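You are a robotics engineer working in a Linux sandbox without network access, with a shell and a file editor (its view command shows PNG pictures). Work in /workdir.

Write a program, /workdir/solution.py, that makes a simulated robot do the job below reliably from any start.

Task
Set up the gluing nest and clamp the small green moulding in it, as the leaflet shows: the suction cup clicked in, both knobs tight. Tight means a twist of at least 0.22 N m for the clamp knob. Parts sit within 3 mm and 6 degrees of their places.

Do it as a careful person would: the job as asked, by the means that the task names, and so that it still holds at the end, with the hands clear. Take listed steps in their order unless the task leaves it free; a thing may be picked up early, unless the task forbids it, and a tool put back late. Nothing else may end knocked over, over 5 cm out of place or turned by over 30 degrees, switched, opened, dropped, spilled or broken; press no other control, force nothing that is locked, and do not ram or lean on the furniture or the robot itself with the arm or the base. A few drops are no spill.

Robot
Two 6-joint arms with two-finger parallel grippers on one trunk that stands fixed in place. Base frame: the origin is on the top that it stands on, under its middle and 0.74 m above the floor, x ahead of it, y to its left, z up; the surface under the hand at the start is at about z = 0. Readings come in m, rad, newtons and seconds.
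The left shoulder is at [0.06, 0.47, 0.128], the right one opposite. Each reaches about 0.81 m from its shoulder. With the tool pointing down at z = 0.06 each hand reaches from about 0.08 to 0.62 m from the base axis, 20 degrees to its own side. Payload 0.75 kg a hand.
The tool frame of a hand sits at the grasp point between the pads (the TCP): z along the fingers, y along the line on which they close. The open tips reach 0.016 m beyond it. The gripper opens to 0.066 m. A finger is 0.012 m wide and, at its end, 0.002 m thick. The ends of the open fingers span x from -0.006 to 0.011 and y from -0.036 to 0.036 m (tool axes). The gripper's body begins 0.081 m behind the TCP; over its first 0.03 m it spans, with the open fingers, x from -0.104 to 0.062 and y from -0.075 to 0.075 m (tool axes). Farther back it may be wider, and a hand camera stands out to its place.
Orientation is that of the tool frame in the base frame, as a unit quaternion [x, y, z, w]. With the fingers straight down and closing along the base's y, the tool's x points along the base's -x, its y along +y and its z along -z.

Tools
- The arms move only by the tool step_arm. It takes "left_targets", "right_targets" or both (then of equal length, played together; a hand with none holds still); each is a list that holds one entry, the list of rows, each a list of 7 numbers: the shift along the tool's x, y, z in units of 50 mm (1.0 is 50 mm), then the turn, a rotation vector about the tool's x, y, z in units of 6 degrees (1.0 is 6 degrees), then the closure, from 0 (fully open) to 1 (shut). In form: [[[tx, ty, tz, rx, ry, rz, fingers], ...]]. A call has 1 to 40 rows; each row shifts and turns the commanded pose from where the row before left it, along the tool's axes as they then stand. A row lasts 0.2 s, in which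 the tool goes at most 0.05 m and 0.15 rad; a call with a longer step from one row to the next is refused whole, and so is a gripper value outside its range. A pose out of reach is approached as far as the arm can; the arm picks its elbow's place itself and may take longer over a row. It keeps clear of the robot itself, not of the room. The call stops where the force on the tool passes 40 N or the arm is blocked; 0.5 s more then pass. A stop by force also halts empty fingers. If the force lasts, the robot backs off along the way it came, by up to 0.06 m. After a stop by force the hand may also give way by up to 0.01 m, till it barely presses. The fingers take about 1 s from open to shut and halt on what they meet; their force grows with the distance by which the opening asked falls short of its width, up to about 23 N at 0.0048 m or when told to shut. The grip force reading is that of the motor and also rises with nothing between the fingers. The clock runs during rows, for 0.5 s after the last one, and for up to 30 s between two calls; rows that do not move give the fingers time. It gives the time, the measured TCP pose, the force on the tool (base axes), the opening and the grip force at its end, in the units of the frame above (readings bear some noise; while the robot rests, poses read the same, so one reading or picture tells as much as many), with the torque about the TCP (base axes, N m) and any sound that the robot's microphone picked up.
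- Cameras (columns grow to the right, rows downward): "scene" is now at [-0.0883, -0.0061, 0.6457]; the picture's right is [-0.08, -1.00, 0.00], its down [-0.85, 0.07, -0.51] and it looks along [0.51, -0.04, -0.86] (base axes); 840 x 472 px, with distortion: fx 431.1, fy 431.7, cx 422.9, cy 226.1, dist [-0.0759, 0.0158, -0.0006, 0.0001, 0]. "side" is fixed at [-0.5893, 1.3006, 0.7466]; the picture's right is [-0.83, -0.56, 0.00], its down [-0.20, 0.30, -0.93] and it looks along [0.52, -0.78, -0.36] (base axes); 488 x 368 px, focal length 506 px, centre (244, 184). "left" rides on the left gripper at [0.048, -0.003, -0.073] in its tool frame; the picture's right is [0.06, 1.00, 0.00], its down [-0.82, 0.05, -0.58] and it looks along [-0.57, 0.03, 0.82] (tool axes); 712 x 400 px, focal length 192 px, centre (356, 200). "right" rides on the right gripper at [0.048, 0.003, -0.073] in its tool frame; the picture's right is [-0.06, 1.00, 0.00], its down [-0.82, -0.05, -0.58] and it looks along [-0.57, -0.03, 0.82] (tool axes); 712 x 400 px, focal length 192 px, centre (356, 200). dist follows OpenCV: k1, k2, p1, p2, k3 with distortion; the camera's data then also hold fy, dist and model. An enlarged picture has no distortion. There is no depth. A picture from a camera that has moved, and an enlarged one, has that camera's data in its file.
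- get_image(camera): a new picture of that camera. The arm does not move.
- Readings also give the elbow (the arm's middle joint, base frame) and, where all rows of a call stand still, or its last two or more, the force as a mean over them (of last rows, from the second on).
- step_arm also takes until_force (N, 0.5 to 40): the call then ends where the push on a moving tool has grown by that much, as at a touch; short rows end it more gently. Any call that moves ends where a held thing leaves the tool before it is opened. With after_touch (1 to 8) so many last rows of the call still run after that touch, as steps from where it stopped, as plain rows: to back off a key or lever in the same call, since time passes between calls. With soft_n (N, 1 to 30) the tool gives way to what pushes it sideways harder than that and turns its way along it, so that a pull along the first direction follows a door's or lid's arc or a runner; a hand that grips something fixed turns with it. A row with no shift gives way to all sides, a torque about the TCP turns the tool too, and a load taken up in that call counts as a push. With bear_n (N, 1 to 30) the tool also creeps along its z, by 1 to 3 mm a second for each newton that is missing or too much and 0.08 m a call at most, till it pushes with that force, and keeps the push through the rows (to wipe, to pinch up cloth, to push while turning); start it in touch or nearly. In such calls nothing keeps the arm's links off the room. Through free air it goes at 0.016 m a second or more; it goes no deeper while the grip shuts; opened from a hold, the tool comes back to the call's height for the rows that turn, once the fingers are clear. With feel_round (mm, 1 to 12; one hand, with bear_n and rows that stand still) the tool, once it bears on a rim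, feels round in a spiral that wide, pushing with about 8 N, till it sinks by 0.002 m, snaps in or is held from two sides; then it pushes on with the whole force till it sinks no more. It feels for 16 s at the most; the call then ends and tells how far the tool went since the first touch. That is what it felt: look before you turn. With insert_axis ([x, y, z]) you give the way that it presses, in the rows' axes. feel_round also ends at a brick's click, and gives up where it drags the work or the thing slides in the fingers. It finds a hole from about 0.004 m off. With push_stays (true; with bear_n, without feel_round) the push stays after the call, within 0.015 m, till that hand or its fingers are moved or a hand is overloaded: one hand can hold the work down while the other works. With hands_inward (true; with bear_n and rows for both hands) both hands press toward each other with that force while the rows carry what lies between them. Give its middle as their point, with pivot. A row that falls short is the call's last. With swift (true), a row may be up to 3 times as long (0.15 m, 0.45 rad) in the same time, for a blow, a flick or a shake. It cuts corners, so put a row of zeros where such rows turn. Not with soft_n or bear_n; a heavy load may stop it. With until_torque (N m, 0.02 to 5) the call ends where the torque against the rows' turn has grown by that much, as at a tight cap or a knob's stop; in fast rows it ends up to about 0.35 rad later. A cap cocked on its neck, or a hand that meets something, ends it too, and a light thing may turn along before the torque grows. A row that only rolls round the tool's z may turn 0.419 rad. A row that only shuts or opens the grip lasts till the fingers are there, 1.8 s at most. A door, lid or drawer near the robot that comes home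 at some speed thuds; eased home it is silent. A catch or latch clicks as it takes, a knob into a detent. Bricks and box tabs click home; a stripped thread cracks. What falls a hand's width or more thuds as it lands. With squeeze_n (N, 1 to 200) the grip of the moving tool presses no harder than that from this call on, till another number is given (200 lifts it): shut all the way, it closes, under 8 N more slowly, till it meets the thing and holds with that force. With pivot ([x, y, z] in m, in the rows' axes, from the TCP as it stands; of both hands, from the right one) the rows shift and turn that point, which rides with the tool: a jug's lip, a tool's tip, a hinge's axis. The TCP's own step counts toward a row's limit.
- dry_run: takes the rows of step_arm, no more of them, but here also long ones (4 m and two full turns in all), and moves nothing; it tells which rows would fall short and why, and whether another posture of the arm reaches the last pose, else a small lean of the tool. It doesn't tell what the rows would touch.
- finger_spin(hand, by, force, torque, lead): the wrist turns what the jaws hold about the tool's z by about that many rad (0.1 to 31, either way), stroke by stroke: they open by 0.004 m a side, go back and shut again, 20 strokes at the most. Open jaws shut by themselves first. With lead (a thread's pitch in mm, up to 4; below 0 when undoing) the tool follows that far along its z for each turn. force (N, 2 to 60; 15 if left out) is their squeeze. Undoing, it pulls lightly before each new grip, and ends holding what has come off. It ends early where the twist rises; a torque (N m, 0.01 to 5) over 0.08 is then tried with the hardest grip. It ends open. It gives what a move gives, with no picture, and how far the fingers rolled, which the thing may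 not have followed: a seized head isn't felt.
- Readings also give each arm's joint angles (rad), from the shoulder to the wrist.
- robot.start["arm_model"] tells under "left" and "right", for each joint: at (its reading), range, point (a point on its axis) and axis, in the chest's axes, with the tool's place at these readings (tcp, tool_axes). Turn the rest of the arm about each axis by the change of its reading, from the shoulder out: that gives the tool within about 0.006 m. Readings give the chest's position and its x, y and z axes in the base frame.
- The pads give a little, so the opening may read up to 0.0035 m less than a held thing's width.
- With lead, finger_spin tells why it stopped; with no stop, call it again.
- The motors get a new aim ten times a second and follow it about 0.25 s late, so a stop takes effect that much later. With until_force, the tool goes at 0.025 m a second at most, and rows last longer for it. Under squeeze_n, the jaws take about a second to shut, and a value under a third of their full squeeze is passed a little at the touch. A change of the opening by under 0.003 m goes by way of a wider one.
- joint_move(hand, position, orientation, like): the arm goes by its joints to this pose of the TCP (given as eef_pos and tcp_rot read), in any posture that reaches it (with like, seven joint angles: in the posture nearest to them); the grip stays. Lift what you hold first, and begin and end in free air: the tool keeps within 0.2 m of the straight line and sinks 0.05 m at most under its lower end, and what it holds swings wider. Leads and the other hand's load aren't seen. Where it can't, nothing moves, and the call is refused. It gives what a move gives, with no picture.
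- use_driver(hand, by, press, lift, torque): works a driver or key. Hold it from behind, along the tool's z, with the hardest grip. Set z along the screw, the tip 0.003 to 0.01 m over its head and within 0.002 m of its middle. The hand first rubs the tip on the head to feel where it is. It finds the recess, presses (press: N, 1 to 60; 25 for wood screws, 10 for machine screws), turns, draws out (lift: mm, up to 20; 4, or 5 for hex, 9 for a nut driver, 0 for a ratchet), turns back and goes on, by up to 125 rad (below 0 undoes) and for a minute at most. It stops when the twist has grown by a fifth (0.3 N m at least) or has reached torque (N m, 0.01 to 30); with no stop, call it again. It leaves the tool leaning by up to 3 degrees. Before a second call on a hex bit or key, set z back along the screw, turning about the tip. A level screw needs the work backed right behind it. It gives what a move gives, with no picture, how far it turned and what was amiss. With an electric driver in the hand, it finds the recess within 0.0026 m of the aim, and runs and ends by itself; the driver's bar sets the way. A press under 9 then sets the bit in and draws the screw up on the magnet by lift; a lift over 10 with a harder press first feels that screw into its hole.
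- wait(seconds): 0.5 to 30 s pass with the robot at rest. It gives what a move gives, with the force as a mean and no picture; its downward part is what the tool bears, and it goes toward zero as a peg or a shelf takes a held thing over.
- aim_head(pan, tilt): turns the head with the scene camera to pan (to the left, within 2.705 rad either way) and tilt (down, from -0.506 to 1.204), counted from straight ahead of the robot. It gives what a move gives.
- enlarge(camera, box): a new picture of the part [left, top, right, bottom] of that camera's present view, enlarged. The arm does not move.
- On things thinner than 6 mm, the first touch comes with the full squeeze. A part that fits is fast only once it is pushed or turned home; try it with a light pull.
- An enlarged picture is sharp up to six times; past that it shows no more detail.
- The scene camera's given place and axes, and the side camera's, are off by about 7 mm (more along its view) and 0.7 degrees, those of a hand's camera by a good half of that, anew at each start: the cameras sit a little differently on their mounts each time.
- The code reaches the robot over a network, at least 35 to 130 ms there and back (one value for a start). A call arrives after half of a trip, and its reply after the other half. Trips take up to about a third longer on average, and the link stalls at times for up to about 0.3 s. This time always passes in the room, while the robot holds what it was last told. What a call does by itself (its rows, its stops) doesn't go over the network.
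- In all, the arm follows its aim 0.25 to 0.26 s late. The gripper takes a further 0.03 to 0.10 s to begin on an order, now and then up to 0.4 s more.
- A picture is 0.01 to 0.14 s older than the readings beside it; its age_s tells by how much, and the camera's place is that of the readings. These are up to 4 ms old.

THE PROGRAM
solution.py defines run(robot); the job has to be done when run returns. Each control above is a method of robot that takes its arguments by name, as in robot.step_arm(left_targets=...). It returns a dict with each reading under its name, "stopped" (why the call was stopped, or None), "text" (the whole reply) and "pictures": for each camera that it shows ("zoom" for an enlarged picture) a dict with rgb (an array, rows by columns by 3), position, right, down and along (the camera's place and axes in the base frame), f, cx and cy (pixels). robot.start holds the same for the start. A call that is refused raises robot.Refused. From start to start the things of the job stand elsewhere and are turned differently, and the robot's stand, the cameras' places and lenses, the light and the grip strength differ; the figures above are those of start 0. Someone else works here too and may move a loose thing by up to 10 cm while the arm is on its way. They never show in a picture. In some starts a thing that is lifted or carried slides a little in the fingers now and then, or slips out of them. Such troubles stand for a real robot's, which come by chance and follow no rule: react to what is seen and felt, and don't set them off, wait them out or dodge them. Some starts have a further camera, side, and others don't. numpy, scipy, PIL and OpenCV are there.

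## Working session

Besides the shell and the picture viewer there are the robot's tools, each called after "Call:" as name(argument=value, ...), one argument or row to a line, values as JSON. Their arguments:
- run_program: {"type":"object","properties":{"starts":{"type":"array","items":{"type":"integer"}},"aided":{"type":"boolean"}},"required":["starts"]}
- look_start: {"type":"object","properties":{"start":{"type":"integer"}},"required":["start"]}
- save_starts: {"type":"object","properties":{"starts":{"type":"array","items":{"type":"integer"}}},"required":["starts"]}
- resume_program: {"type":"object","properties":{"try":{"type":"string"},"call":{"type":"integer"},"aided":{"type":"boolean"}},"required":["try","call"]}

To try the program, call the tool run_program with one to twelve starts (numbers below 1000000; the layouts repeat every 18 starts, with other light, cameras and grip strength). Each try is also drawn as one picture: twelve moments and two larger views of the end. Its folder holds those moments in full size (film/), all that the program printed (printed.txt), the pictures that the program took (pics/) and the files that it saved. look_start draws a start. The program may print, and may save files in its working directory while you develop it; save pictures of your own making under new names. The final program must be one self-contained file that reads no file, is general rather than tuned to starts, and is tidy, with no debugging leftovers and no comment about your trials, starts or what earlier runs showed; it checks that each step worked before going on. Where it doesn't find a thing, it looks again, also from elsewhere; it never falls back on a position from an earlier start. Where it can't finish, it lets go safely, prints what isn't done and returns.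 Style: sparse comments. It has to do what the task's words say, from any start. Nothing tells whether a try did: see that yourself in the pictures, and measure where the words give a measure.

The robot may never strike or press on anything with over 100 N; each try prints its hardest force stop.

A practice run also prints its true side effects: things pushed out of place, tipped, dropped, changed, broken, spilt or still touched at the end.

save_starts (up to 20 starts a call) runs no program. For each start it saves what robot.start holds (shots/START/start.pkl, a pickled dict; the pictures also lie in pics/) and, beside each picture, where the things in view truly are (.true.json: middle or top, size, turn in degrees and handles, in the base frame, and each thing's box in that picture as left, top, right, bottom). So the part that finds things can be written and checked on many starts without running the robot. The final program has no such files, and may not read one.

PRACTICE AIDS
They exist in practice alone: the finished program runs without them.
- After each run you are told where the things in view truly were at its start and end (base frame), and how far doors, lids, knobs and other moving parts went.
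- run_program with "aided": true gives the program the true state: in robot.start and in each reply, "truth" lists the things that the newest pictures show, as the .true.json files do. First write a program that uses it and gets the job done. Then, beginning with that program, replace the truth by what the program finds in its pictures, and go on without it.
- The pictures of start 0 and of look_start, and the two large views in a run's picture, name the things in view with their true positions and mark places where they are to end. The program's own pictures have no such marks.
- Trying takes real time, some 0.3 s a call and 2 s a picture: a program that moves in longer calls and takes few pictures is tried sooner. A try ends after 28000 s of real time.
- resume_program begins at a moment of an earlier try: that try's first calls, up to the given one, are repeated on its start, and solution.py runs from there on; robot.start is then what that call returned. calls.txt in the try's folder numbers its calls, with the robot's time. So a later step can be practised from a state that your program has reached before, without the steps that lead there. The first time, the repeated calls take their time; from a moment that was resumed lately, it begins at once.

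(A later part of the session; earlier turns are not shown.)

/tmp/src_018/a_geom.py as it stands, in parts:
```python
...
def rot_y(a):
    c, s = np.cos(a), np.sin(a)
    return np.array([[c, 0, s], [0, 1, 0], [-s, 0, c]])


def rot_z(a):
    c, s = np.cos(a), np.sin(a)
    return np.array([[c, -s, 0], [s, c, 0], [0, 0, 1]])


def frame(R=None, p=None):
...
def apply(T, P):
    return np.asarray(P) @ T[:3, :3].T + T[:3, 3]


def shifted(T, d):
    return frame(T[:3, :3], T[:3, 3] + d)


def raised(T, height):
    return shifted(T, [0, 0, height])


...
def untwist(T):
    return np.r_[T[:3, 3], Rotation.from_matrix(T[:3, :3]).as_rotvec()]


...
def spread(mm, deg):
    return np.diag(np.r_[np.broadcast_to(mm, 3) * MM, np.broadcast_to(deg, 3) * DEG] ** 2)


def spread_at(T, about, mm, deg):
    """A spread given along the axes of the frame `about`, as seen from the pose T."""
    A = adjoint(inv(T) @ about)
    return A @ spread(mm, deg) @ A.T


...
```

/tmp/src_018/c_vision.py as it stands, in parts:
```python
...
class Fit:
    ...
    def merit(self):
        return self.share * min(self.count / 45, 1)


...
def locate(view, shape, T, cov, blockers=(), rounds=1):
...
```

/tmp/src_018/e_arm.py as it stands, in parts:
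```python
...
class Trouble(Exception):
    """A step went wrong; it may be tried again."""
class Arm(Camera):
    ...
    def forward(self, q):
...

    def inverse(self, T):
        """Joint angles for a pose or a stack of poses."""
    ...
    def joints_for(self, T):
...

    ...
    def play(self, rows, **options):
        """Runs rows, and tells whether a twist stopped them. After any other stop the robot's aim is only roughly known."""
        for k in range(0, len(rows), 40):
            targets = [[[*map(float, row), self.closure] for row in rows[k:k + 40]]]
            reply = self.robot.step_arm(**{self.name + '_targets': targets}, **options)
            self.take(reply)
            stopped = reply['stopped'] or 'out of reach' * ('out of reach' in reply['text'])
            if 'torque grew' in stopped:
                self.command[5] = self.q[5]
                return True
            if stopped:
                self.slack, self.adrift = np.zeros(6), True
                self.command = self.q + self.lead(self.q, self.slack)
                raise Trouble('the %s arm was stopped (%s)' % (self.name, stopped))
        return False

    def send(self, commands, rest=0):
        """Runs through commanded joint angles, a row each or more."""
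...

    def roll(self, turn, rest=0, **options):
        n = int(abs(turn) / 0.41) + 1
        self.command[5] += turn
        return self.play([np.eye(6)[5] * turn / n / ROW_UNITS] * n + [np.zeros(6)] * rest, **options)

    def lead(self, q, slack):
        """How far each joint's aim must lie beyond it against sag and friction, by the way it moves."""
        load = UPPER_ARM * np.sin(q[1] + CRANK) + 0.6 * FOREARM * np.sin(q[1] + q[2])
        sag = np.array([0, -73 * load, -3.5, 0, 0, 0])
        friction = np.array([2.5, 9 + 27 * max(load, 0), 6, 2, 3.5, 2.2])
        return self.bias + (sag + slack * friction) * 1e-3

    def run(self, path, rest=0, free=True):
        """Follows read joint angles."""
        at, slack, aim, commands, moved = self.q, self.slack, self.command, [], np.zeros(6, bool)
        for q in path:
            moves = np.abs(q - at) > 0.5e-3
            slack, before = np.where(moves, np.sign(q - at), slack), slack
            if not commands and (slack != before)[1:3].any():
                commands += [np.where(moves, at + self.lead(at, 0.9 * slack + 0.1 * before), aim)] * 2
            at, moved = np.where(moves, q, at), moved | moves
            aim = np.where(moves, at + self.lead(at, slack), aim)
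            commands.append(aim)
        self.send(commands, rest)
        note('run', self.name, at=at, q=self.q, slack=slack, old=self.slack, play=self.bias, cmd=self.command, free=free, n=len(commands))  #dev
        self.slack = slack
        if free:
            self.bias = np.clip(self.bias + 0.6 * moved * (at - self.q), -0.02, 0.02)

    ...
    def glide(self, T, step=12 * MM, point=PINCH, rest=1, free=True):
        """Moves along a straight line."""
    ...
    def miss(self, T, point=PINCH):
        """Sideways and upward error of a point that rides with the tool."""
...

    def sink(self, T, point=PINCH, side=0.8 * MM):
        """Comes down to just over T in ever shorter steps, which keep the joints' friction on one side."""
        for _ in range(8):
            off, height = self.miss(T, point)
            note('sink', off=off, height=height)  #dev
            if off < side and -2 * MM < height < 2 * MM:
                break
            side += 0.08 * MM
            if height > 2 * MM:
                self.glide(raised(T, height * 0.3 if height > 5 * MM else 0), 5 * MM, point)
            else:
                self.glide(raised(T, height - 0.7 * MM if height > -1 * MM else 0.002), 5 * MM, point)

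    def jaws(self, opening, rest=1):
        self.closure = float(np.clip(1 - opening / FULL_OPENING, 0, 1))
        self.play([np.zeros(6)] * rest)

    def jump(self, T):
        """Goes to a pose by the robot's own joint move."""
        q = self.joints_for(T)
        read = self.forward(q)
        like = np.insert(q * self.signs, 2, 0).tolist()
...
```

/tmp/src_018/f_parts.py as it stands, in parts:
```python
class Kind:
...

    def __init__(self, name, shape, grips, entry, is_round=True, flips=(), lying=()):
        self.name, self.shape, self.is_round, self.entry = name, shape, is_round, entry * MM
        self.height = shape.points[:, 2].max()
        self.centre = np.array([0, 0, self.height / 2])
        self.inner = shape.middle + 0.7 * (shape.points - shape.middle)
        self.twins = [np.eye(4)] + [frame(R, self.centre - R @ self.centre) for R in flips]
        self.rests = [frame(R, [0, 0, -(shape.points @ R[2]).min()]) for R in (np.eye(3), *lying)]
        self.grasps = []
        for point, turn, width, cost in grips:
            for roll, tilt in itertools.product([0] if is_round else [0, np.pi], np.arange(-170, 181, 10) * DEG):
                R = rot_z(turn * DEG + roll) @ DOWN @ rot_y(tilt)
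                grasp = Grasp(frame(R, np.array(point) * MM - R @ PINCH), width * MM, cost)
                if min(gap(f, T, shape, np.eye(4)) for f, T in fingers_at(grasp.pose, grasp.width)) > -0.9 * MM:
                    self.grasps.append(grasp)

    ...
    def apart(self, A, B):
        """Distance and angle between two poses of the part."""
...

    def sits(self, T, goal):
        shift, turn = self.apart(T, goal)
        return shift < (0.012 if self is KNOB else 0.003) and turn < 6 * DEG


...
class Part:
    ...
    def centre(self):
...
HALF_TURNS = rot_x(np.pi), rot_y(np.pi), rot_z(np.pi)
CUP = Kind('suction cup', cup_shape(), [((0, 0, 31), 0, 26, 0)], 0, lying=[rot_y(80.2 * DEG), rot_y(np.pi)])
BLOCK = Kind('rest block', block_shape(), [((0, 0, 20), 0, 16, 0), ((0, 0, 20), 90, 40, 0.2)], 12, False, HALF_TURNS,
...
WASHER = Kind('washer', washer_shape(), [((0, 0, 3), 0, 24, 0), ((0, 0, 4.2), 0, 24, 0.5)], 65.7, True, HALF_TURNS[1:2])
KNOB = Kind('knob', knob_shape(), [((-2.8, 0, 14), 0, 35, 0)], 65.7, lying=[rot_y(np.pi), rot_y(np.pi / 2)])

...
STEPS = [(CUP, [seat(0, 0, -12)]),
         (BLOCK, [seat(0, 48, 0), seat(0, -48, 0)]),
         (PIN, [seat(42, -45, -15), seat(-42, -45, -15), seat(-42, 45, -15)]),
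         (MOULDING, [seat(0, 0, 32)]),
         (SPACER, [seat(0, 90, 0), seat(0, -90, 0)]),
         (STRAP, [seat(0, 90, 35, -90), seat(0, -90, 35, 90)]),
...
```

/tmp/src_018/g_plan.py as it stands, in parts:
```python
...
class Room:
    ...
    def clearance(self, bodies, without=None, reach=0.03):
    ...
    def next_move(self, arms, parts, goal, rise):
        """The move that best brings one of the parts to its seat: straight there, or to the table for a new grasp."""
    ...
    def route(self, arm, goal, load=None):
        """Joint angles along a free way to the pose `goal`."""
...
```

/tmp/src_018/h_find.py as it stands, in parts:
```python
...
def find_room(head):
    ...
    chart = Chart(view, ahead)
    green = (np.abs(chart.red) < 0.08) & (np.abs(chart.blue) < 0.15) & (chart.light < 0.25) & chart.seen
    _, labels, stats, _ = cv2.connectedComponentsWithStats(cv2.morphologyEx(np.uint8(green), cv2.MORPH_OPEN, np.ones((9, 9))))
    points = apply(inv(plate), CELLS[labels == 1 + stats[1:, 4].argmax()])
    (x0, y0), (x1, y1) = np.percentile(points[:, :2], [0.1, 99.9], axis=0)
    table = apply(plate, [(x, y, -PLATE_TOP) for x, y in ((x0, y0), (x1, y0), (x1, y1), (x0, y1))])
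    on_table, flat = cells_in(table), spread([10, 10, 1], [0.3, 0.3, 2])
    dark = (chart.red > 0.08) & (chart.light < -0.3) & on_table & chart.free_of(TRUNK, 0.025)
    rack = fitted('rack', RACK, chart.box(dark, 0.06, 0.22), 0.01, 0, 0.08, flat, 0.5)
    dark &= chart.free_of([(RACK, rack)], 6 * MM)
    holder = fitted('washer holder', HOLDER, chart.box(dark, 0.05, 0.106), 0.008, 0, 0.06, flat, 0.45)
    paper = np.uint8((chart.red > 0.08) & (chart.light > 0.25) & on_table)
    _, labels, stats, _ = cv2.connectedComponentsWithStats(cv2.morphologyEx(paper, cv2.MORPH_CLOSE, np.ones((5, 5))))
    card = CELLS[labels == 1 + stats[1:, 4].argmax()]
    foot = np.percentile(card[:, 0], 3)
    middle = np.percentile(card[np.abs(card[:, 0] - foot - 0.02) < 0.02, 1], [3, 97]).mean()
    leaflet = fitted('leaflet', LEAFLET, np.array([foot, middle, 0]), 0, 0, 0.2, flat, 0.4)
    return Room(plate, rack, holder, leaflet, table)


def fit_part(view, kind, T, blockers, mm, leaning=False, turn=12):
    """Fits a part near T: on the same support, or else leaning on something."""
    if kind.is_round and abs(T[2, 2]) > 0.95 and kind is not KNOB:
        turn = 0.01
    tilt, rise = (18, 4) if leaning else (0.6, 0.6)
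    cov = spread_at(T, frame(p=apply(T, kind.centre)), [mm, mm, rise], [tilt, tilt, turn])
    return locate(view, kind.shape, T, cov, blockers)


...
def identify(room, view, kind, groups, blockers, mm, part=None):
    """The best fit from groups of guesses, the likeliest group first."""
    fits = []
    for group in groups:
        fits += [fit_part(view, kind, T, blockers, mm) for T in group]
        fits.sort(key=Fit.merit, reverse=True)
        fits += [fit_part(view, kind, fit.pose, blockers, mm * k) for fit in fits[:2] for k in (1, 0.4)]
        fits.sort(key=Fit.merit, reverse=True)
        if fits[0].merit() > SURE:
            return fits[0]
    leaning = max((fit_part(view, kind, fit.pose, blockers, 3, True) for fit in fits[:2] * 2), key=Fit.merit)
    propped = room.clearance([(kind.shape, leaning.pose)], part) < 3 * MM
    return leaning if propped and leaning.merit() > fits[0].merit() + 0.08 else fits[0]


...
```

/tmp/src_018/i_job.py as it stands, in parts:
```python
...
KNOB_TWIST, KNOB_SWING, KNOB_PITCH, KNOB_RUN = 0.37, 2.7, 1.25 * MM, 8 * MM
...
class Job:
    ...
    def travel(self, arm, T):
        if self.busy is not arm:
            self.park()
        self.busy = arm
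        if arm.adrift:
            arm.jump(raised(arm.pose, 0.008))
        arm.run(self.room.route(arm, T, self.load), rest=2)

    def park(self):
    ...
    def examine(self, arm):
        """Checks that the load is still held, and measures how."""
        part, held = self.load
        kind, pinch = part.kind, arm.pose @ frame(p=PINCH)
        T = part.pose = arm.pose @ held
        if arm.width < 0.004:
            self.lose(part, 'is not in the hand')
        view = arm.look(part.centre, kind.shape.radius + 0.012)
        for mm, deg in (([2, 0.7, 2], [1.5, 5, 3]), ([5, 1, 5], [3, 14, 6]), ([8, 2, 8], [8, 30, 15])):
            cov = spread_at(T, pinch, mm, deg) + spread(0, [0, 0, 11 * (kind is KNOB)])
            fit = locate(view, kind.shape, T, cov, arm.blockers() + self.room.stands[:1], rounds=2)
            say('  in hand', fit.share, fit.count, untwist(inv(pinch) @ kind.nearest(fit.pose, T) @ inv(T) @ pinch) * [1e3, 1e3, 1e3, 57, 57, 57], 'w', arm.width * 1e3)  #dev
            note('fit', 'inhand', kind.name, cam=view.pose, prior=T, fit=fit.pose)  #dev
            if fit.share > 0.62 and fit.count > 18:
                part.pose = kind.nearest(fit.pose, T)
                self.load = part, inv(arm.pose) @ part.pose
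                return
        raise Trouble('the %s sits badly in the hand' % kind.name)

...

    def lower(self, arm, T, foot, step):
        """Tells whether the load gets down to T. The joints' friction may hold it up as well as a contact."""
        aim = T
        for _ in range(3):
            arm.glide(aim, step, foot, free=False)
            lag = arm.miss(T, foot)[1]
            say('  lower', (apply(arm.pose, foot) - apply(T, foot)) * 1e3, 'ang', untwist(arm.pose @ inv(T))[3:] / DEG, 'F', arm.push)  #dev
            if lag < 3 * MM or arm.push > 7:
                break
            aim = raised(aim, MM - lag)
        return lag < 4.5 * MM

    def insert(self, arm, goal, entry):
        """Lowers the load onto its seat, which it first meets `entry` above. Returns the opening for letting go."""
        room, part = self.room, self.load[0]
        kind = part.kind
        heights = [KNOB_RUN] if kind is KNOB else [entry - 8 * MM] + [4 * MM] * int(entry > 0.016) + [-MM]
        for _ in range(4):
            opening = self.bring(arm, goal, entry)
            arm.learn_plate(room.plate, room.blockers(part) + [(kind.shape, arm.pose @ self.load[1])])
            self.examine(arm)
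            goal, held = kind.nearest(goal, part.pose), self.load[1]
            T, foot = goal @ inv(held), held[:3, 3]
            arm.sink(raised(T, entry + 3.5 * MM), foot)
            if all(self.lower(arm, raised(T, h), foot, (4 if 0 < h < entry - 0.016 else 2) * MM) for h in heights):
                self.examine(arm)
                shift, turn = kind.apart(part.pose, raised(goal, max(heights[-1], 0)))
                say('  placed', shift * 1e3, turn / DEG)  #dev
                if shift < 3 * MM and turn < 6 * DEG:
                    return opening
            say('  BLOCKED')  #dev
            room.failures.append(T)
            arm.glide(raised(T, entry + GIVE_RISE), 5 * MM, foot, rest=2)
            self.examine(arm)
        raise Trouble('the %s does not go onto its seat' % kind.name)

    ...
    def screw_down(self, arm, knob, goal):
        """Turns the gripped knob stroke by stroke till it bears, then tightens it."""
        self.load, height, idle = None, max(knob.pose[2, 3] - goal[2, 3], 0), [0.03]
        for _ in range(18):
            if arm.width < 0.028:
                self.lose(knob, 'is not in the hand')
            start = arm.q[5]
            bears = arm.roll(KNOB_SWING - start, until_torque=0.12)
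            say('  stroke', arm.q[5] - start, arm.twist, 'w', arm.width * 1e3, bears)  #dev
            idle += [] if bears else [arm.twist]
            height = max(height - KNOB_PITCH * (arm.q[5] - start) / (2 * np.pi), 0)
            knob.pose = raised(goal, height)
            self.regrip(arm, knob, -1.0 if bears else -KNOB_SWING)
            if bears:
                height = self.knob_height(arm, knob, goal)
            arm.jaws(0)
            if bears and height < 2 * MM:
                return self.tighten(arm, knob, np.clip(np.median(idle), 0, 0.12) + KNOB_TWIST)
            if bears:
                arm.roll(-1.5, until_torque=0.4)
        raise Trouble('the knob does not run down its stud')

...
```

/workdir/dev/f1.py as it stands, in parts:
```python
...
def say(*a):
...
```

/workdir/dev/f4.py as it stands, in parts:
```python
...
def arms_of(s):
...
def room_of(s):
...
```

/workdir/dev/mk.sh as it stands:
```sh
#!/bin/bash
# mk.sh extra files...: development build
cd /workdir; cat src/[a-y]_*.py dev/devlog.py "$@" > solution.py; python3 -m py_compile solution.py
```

View /tmp/s.png

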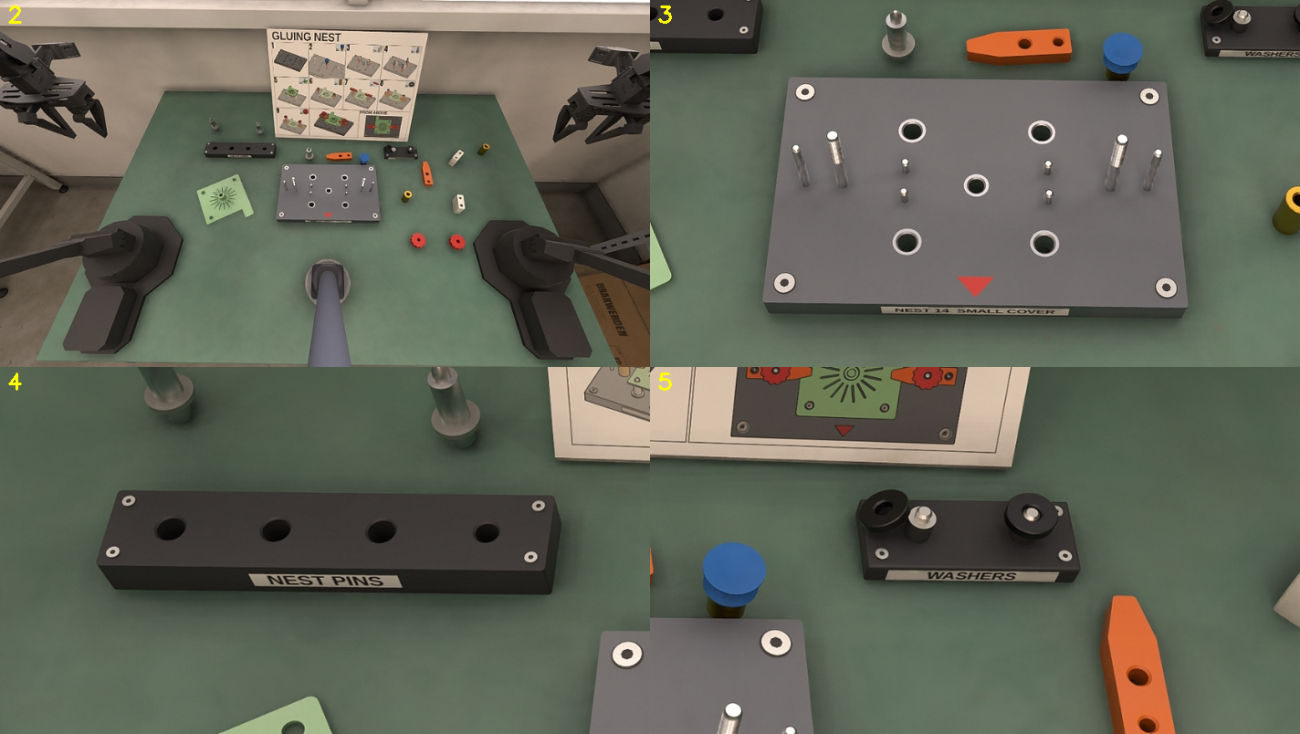

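```bash
cd /workdir && python3 - <<'E'
import re
def sub(f, a, b):
    s = open('src/' + f).read(); assert s.count(a) == 1, (f, a, s.count(a)); open('src/' + f, 'w').write(s.replace(a, b))
# parts
sub('f_parts.py', "[((0, 0, 31), 0, 26, 0)], 0, lying=[rot_y(80.2 * DEG), rot_y(np.pi)])",
    "[((0, 0, 31), 0, 26, 0), ((0, 0, 19), 0, 17.6, 2)], 0,\n           lying=[rot_y(80.2 * DEG), rot_y(np.pi)])")
sub('f_parts.py', "65.7, lying=[rot_y(np.pi), rot_y(np.pi / 2)])",
    "65.7,\n            lying=[rot_y(np.pi), *(rot_y(a * DEG) @ rot_z(15 * DEG) for a in (44, 90))])")
sub('f_parts.py', """        shift, turn = self.apart(T, goal)
        return shift < (0.012 if self is KNOB else 0.003) and turn < 6 * DEG
""", """        x, y, z = apply(T, self.centre) - apply(goal, self.centre)
        return np.hypot(x, y) < 3 * MM and -6 * MM < z < (12 if self is KNOB else 3) * MM and self.apart(T, goal)[1] < 6 * DEG
""")
# arm
sub('e_arm.py', """                self.command[5] = self.q[5]
                return True""", """                self.command[5], self.adrift = self.q[5], True
                return True""")
sub('e_arm.py', '''After any other stop the robot's aim is only roughly known."""''', '''After a stop the robot's aim is only roughly known."""''')
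sub('e_arm.py', """    def roll(self, turn, rest=0, **options):
        n = int(abs(turn) / 0.41) + 1
""", """    def jiggle(self, radius):
        T = self.forward(self.command)
        ring = [self.inverse(shifted(T, rot_z(a)[:, 0] * radius)) for a in np.arange(9) * np.pi / 4]
        self.send(ring + [self.command], 2)
        self.slack = np.zeros(6)

    def roll(self, turn, pace=0.41, rest=0, **options):
        n = int(abs(turn) / pace) + 1
""")
sub('e_arm.py', """        sag = np.array([0, -73 * load, -3.5, 0, 0, 0])
        friction = np.array([2.5, 9 + 27 * max(load, 0), 6, 2, 3.5, 2.2])
""", """        sag = np.array([0, -3 - 60 * load, -7, 0, 1, 0])
        friction = np.array([2.2, 8.5 + 30 * max(load, 0), 7, 1.7, 3.5, 2.2])
""")
sub('e_arm.py', """        if free:
            self.bias = np.clip""", """        if free and norm((self.forward(at) - self.forward(self.q))[:3, 3]) > 0.012:
            self.adrift = True
        elif free:
            self.bias = np.clip""")
sub('e_arm.py', """                break
            side += 0.08 * MM
            if height > 2 * MM:
                self.glide(raised(T, height * 0.3 if height > 5 * MM else 0), 5 * MM, point)
            else:
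                self.glide(raised(T, height - 0.7 * MM if height > -1 * MM else 0.002), 5 * MM, point)
""", """                return
            side += 0.08 * MM
            if off > 6 * MM:
                aim = max(height - MM, 0)
            elif height > 2 * MM:
                aim = height * 0.3 if height > 5 * MM else 0
            else:
                aim = height - 0.7 * MM if height > -MM else 2 * MM
            self.glide(raised(T, aim), 5 * MM, point)
        off, height = self.miss(T, point)
        if off > side + MM or abs(height) > 4 * MM:
            self.adrift = True
            raise Trouble('the %s hand does not come to its place' % self.name)
""")
# finding
sub('h_find.py', "0.01, 0, 0.08, flat, 0.5)", "0.01, 0, 0.08, flat, 0.45)")
sub('h_find.py', "0.008, 0, 0.06, flat, 0.45)", "0.008, 0, 0.06, flat, 0.35)")
sub('h_find.py', '''def fit_part(view, kind, T, blockers, mm, leaning=False, turn=12):
    """Fits a part near T: on the same support, or else leaning on something."""
    if kind.is_round and abs(T[2, 2]) > 0.95 and kind is not KNOB:
        turn = 0.01
    tilt, rise = (18, 4) if leaning else (0.6, 0.6)
    cov = spread_at(T, frame(p=apply(T, kind.centre)), [mm, mm, rise], [tilt, tilt, turn])
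    return locate(view, kind.shape, T, cov, blockers)
''', '''def fit_part(view, kind, T, blockers, mm, rise=0.6, tilt=0.6):
    turn = 0.01 if kind.is_round and abs(T[2, 2]) > 0.95 else 12
    cov = spread_at(T, frame(p=apply(T, kind.centre)), [mm, mm, rise], [tilt, tilt, turn])
    return locate(view, kind.shape, T, cov + kind.spin, blockers)
''')
sub('h_find.py', '''    leaning = max((fit_part(view, kind, fit.pose, blockers, 3, True) for fit in fits[:2] * 2), key=Fit.merit)
    propped = room.clearance([(kind.shape, leaning.pose)], part) < 3 * MM
    return leaning if propped and leaning.merit() > fits[0].merit() + 0.08 else fits[0]
''', '''    best = fits[0]
    for rise, tilt in ((1.8, 1.5), (4, 18)):
        looser = max((fit_part(view, kind, fit.pose, blockers, 3, rise, tilt) for fit in fits[:2] * 2), key=Fit.merit)
        propped = tilt < 2 or room.clearance([(kind.shape, looser.pose)], part) < 3 * MM
        if propped and looser.merit() > best.merit() + 0.08:
            best = looser
    return best
''')
sub('h_find.py', '"""The best fit from groups of guesses, the likeliest group first."""', '"""The best fit from groups of guesses, the likeliest group first; failing those, the part may lean on something."""')
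sub('f_parts.py', "        self.inner = ", "        self.spin = spread(0, [0, 0, 11 * ribbed])\n        self.inner = ")
sub('f_parts.py', "flips=(), lying=()):", "flips=(), lying=(), ribbed=False):")
sub('f_parts.py', "for a in (44, 90))])", "for a in (44, 90))], ribbed=True)")
# job
sub('i_job.py', "spread_at(T, pinch, mm, deg) + spread(0, [0, 0, 11 * (kind is KNOB)])", "spread_at(T, pinch, mm, deg) + kind.spin")
sub('i_job.py', """        if arm.adrift:
            arm.jump(raised(arm.pose, 0.008))
        arm.run(self.room.route(arm, T, self.load), rest=2)
""", """        for _ in range(2):
            if arm.adrift:
                arm.jump(raised(arm.pose, 0.008))
            arm.run(self.room.route(arm, T, self.load), rest=2)
            if not arm.adrift:
                return
""")
s = open('src/i_job.py').read(); a = s.index("    def lower("); b = s.index("    def insert(")
s = s[:a] + '''    def lower(self, arm, T, foot, step):
        """Tells whether the load gets down to T. A chamfer may hold it up, or just the joints' friction."""
        aim = T
        arm.glide(aim, step, foot, free=False)
        for radius in (3, 3.5, 4):
            off, lag = arm.miss(T, foot)
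            say('  lower', (apply(arm.pose, foot) - apply(T, foot)) * 1e3, 'ang', untwist(arm.pose @ inv(T))[3:] / DEG, 'F', arm.push)  #dev
            if lag < 2.7 * MM or off > 3.5 * MM:
                break
            if arm.push > 7:
                arm.jiggle(radius * MM)
                say('  JIGGLE', arm.miss(T, foot)[1] * 1e3)  #dev
            else:
                aim = raised(aim, MM - lag)
                arm.glide(aim, step, foot, free=False)
        return arm.miss(T, foot)[1] < 4.5 * MM

''' + s[b:]
open('src/i_job.py', 'w').write(s)
sub('i_job.py', "bears = arm.roll(KNOB_SWING - start, until_torque=0.12)", "bears = arm.roll(KNOB_SWING - start, 0.41 if height > 3 * MM else 0.14, until_torque=0.12)")
E
cd dev && cat > i5.py <<'E'
from f4 import *
for s in (4, 9):
  for kind, seats in STEPS:
    for r, rest in enumerate(kind.rests[1:], 1):
        out = []
        for spot, a in (((0.3, -0.12), 0.3), ((0.42, 0.12), 2), ((0.2, 0.28), 4), ((0.5, -0.3), 5)):
            room, arms = room_of(s), arms_of(s)
            for arm in arms: arm.q = arm.joints_for(park(arm))
            part = next(p for p in room.parts if p.kind is kind)
            room.parts = [p for p in room.parts if p is part or norm(p.centre[:2] - spot) > 0.08]
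            part.pose = frame(rot_z(a), [*spot, 0]) @ shifted(rest, -apply(rest, kind.centre) * [1, 1, 0])
            if room.clearance([part.body], part) < 0.003: continue
            goal = room.plate @ seats[0]; rise = kind.entry - seats[0][2, 3] + GIVE_RISE; steps = []; t0 = time.time()
            for k in range(5):
                plan = room.next_move(arms, [part], goal, rise)
                if plan is None: steps.append('NONE'); break
                steps.append('%s%.1f>%s' % (plan.arm.name[0], plan.cost, 'seat' if plan.goal is goal else '%.1f' % plan.goal[2, 2]))
                if plan.goal is goal: break
                part.pose = plan.goal
            out.append(' '.join(steps) + ' (%.0fs)' % (time.time() - t0))
        print(s, kind.name, 'rest %.2f' % rest[2, 2], ' | '.join(out), flush=True)
E
OMP_NUM_THREADS=1 timeout 550 python3 i5.py
```

```text
4 suction cup rest 0.17 l3.6>seat (0s) | l3.3>seat (0s) | r3.2>seat (0s)
4 suction cup rest -1.00 r7.3>0.2 r3.3>seat (15s) | l7.1>0.2 l3.4>seat (10s) | r7.1>0.2 r3.3>seat (6s)
4 rest block rest 0.00 l4.9>seat (0s) | l9.5>seat (2s) | r0.4>0.0 l4.6>seat (5s)
4 rest block rest 0.00 l4.6>seat (0s) | l4.1>seat (0s) | r4.1>seat (0s)
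4 nest pin rest -0.16 l7.5>seat (1s) | l6.0>seat (1s) | r5.2>seat (1s)
4 spacer rest 0.00 l5.2>seat (1s) | l4.2>seat (0s) | r4.2>seat (0s)
4 strap rest 0.00 NONE (1s) | NONE (1s) | NONE (1s)
4 knob rest -1.00 l5.1>0.0 r1.5>0.7 l1.9>seat (24s) | l4.1>0.0 r1.5>0.7 l1.9>seat (12s) | r4.1>0.0 r1.2>0.7 l1.9>seat (7s)
4 knob rest 0.72 l3.4>seat (0s) | l2.1>seat (0s) | r1.0>1.0 l0.0>seat (1s)
4 knob rest 0.00 l1.1>0.7 l1.9>seat (2s) | l1.2>0.7 l1.9>seat (2s) | r1.2>0.7 l1.9>seat (1s)
9 suction cup rest 0.17 r7.8>seat (3s) | l3.2>seat (0s) | r3.2>seat (0s)
9 suction cup rest -1.00 r7.1>0.2 r3.2>seat (15s) | l7.1>0.2 l3.3>seat (10s) | r7.1>0.2 r3.2>seat (6s)
9 rest block rest 0.00 r5.0>seat (1s) | l5.9>seat (4s) | r0.2>0.0 l4.4>seat (5s)
9 rest block rest 0.00 r5.1>seat (1s) | l4.1>seat (0s) | r5.1>seat (1s)
9 nest pin rest -0.16 r8.4>seat (2s) | l5.0>seat (0s) | r5.3>seat (1s)
9 spacer rest 0.00 r4.2>seat (0s) | l4.2>seat (0s) | r4.2>seat (0s)
9 strap rest 0.00 NONE (1s) | NONE (1s)
9 knob rest -1.00 r4.1>0.0 l3.0>0.7 l2.2>seat (24s) | l4.1>0.0 l3.0>0.7 l2.2>seat (18s) | r4.1>0.0 l3.0>0.7 l2.2>seat (13s)
9 knob rest 0.72 r2.0>1.0 l0.0>seat (3s) | l2.0>seat (0s) | r1.0>1.0 l0.0>seat (1s)
9 knob rest 0.00 r1.9>0.7 l2.0>seat (5s) | l1.2>0.7 l1.9>seat (3s) | r1.1>0.7 l2.0>seat (2s)
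```

```bash
cd /workdir && dev/mk.sh
```

```text
(no output)
```

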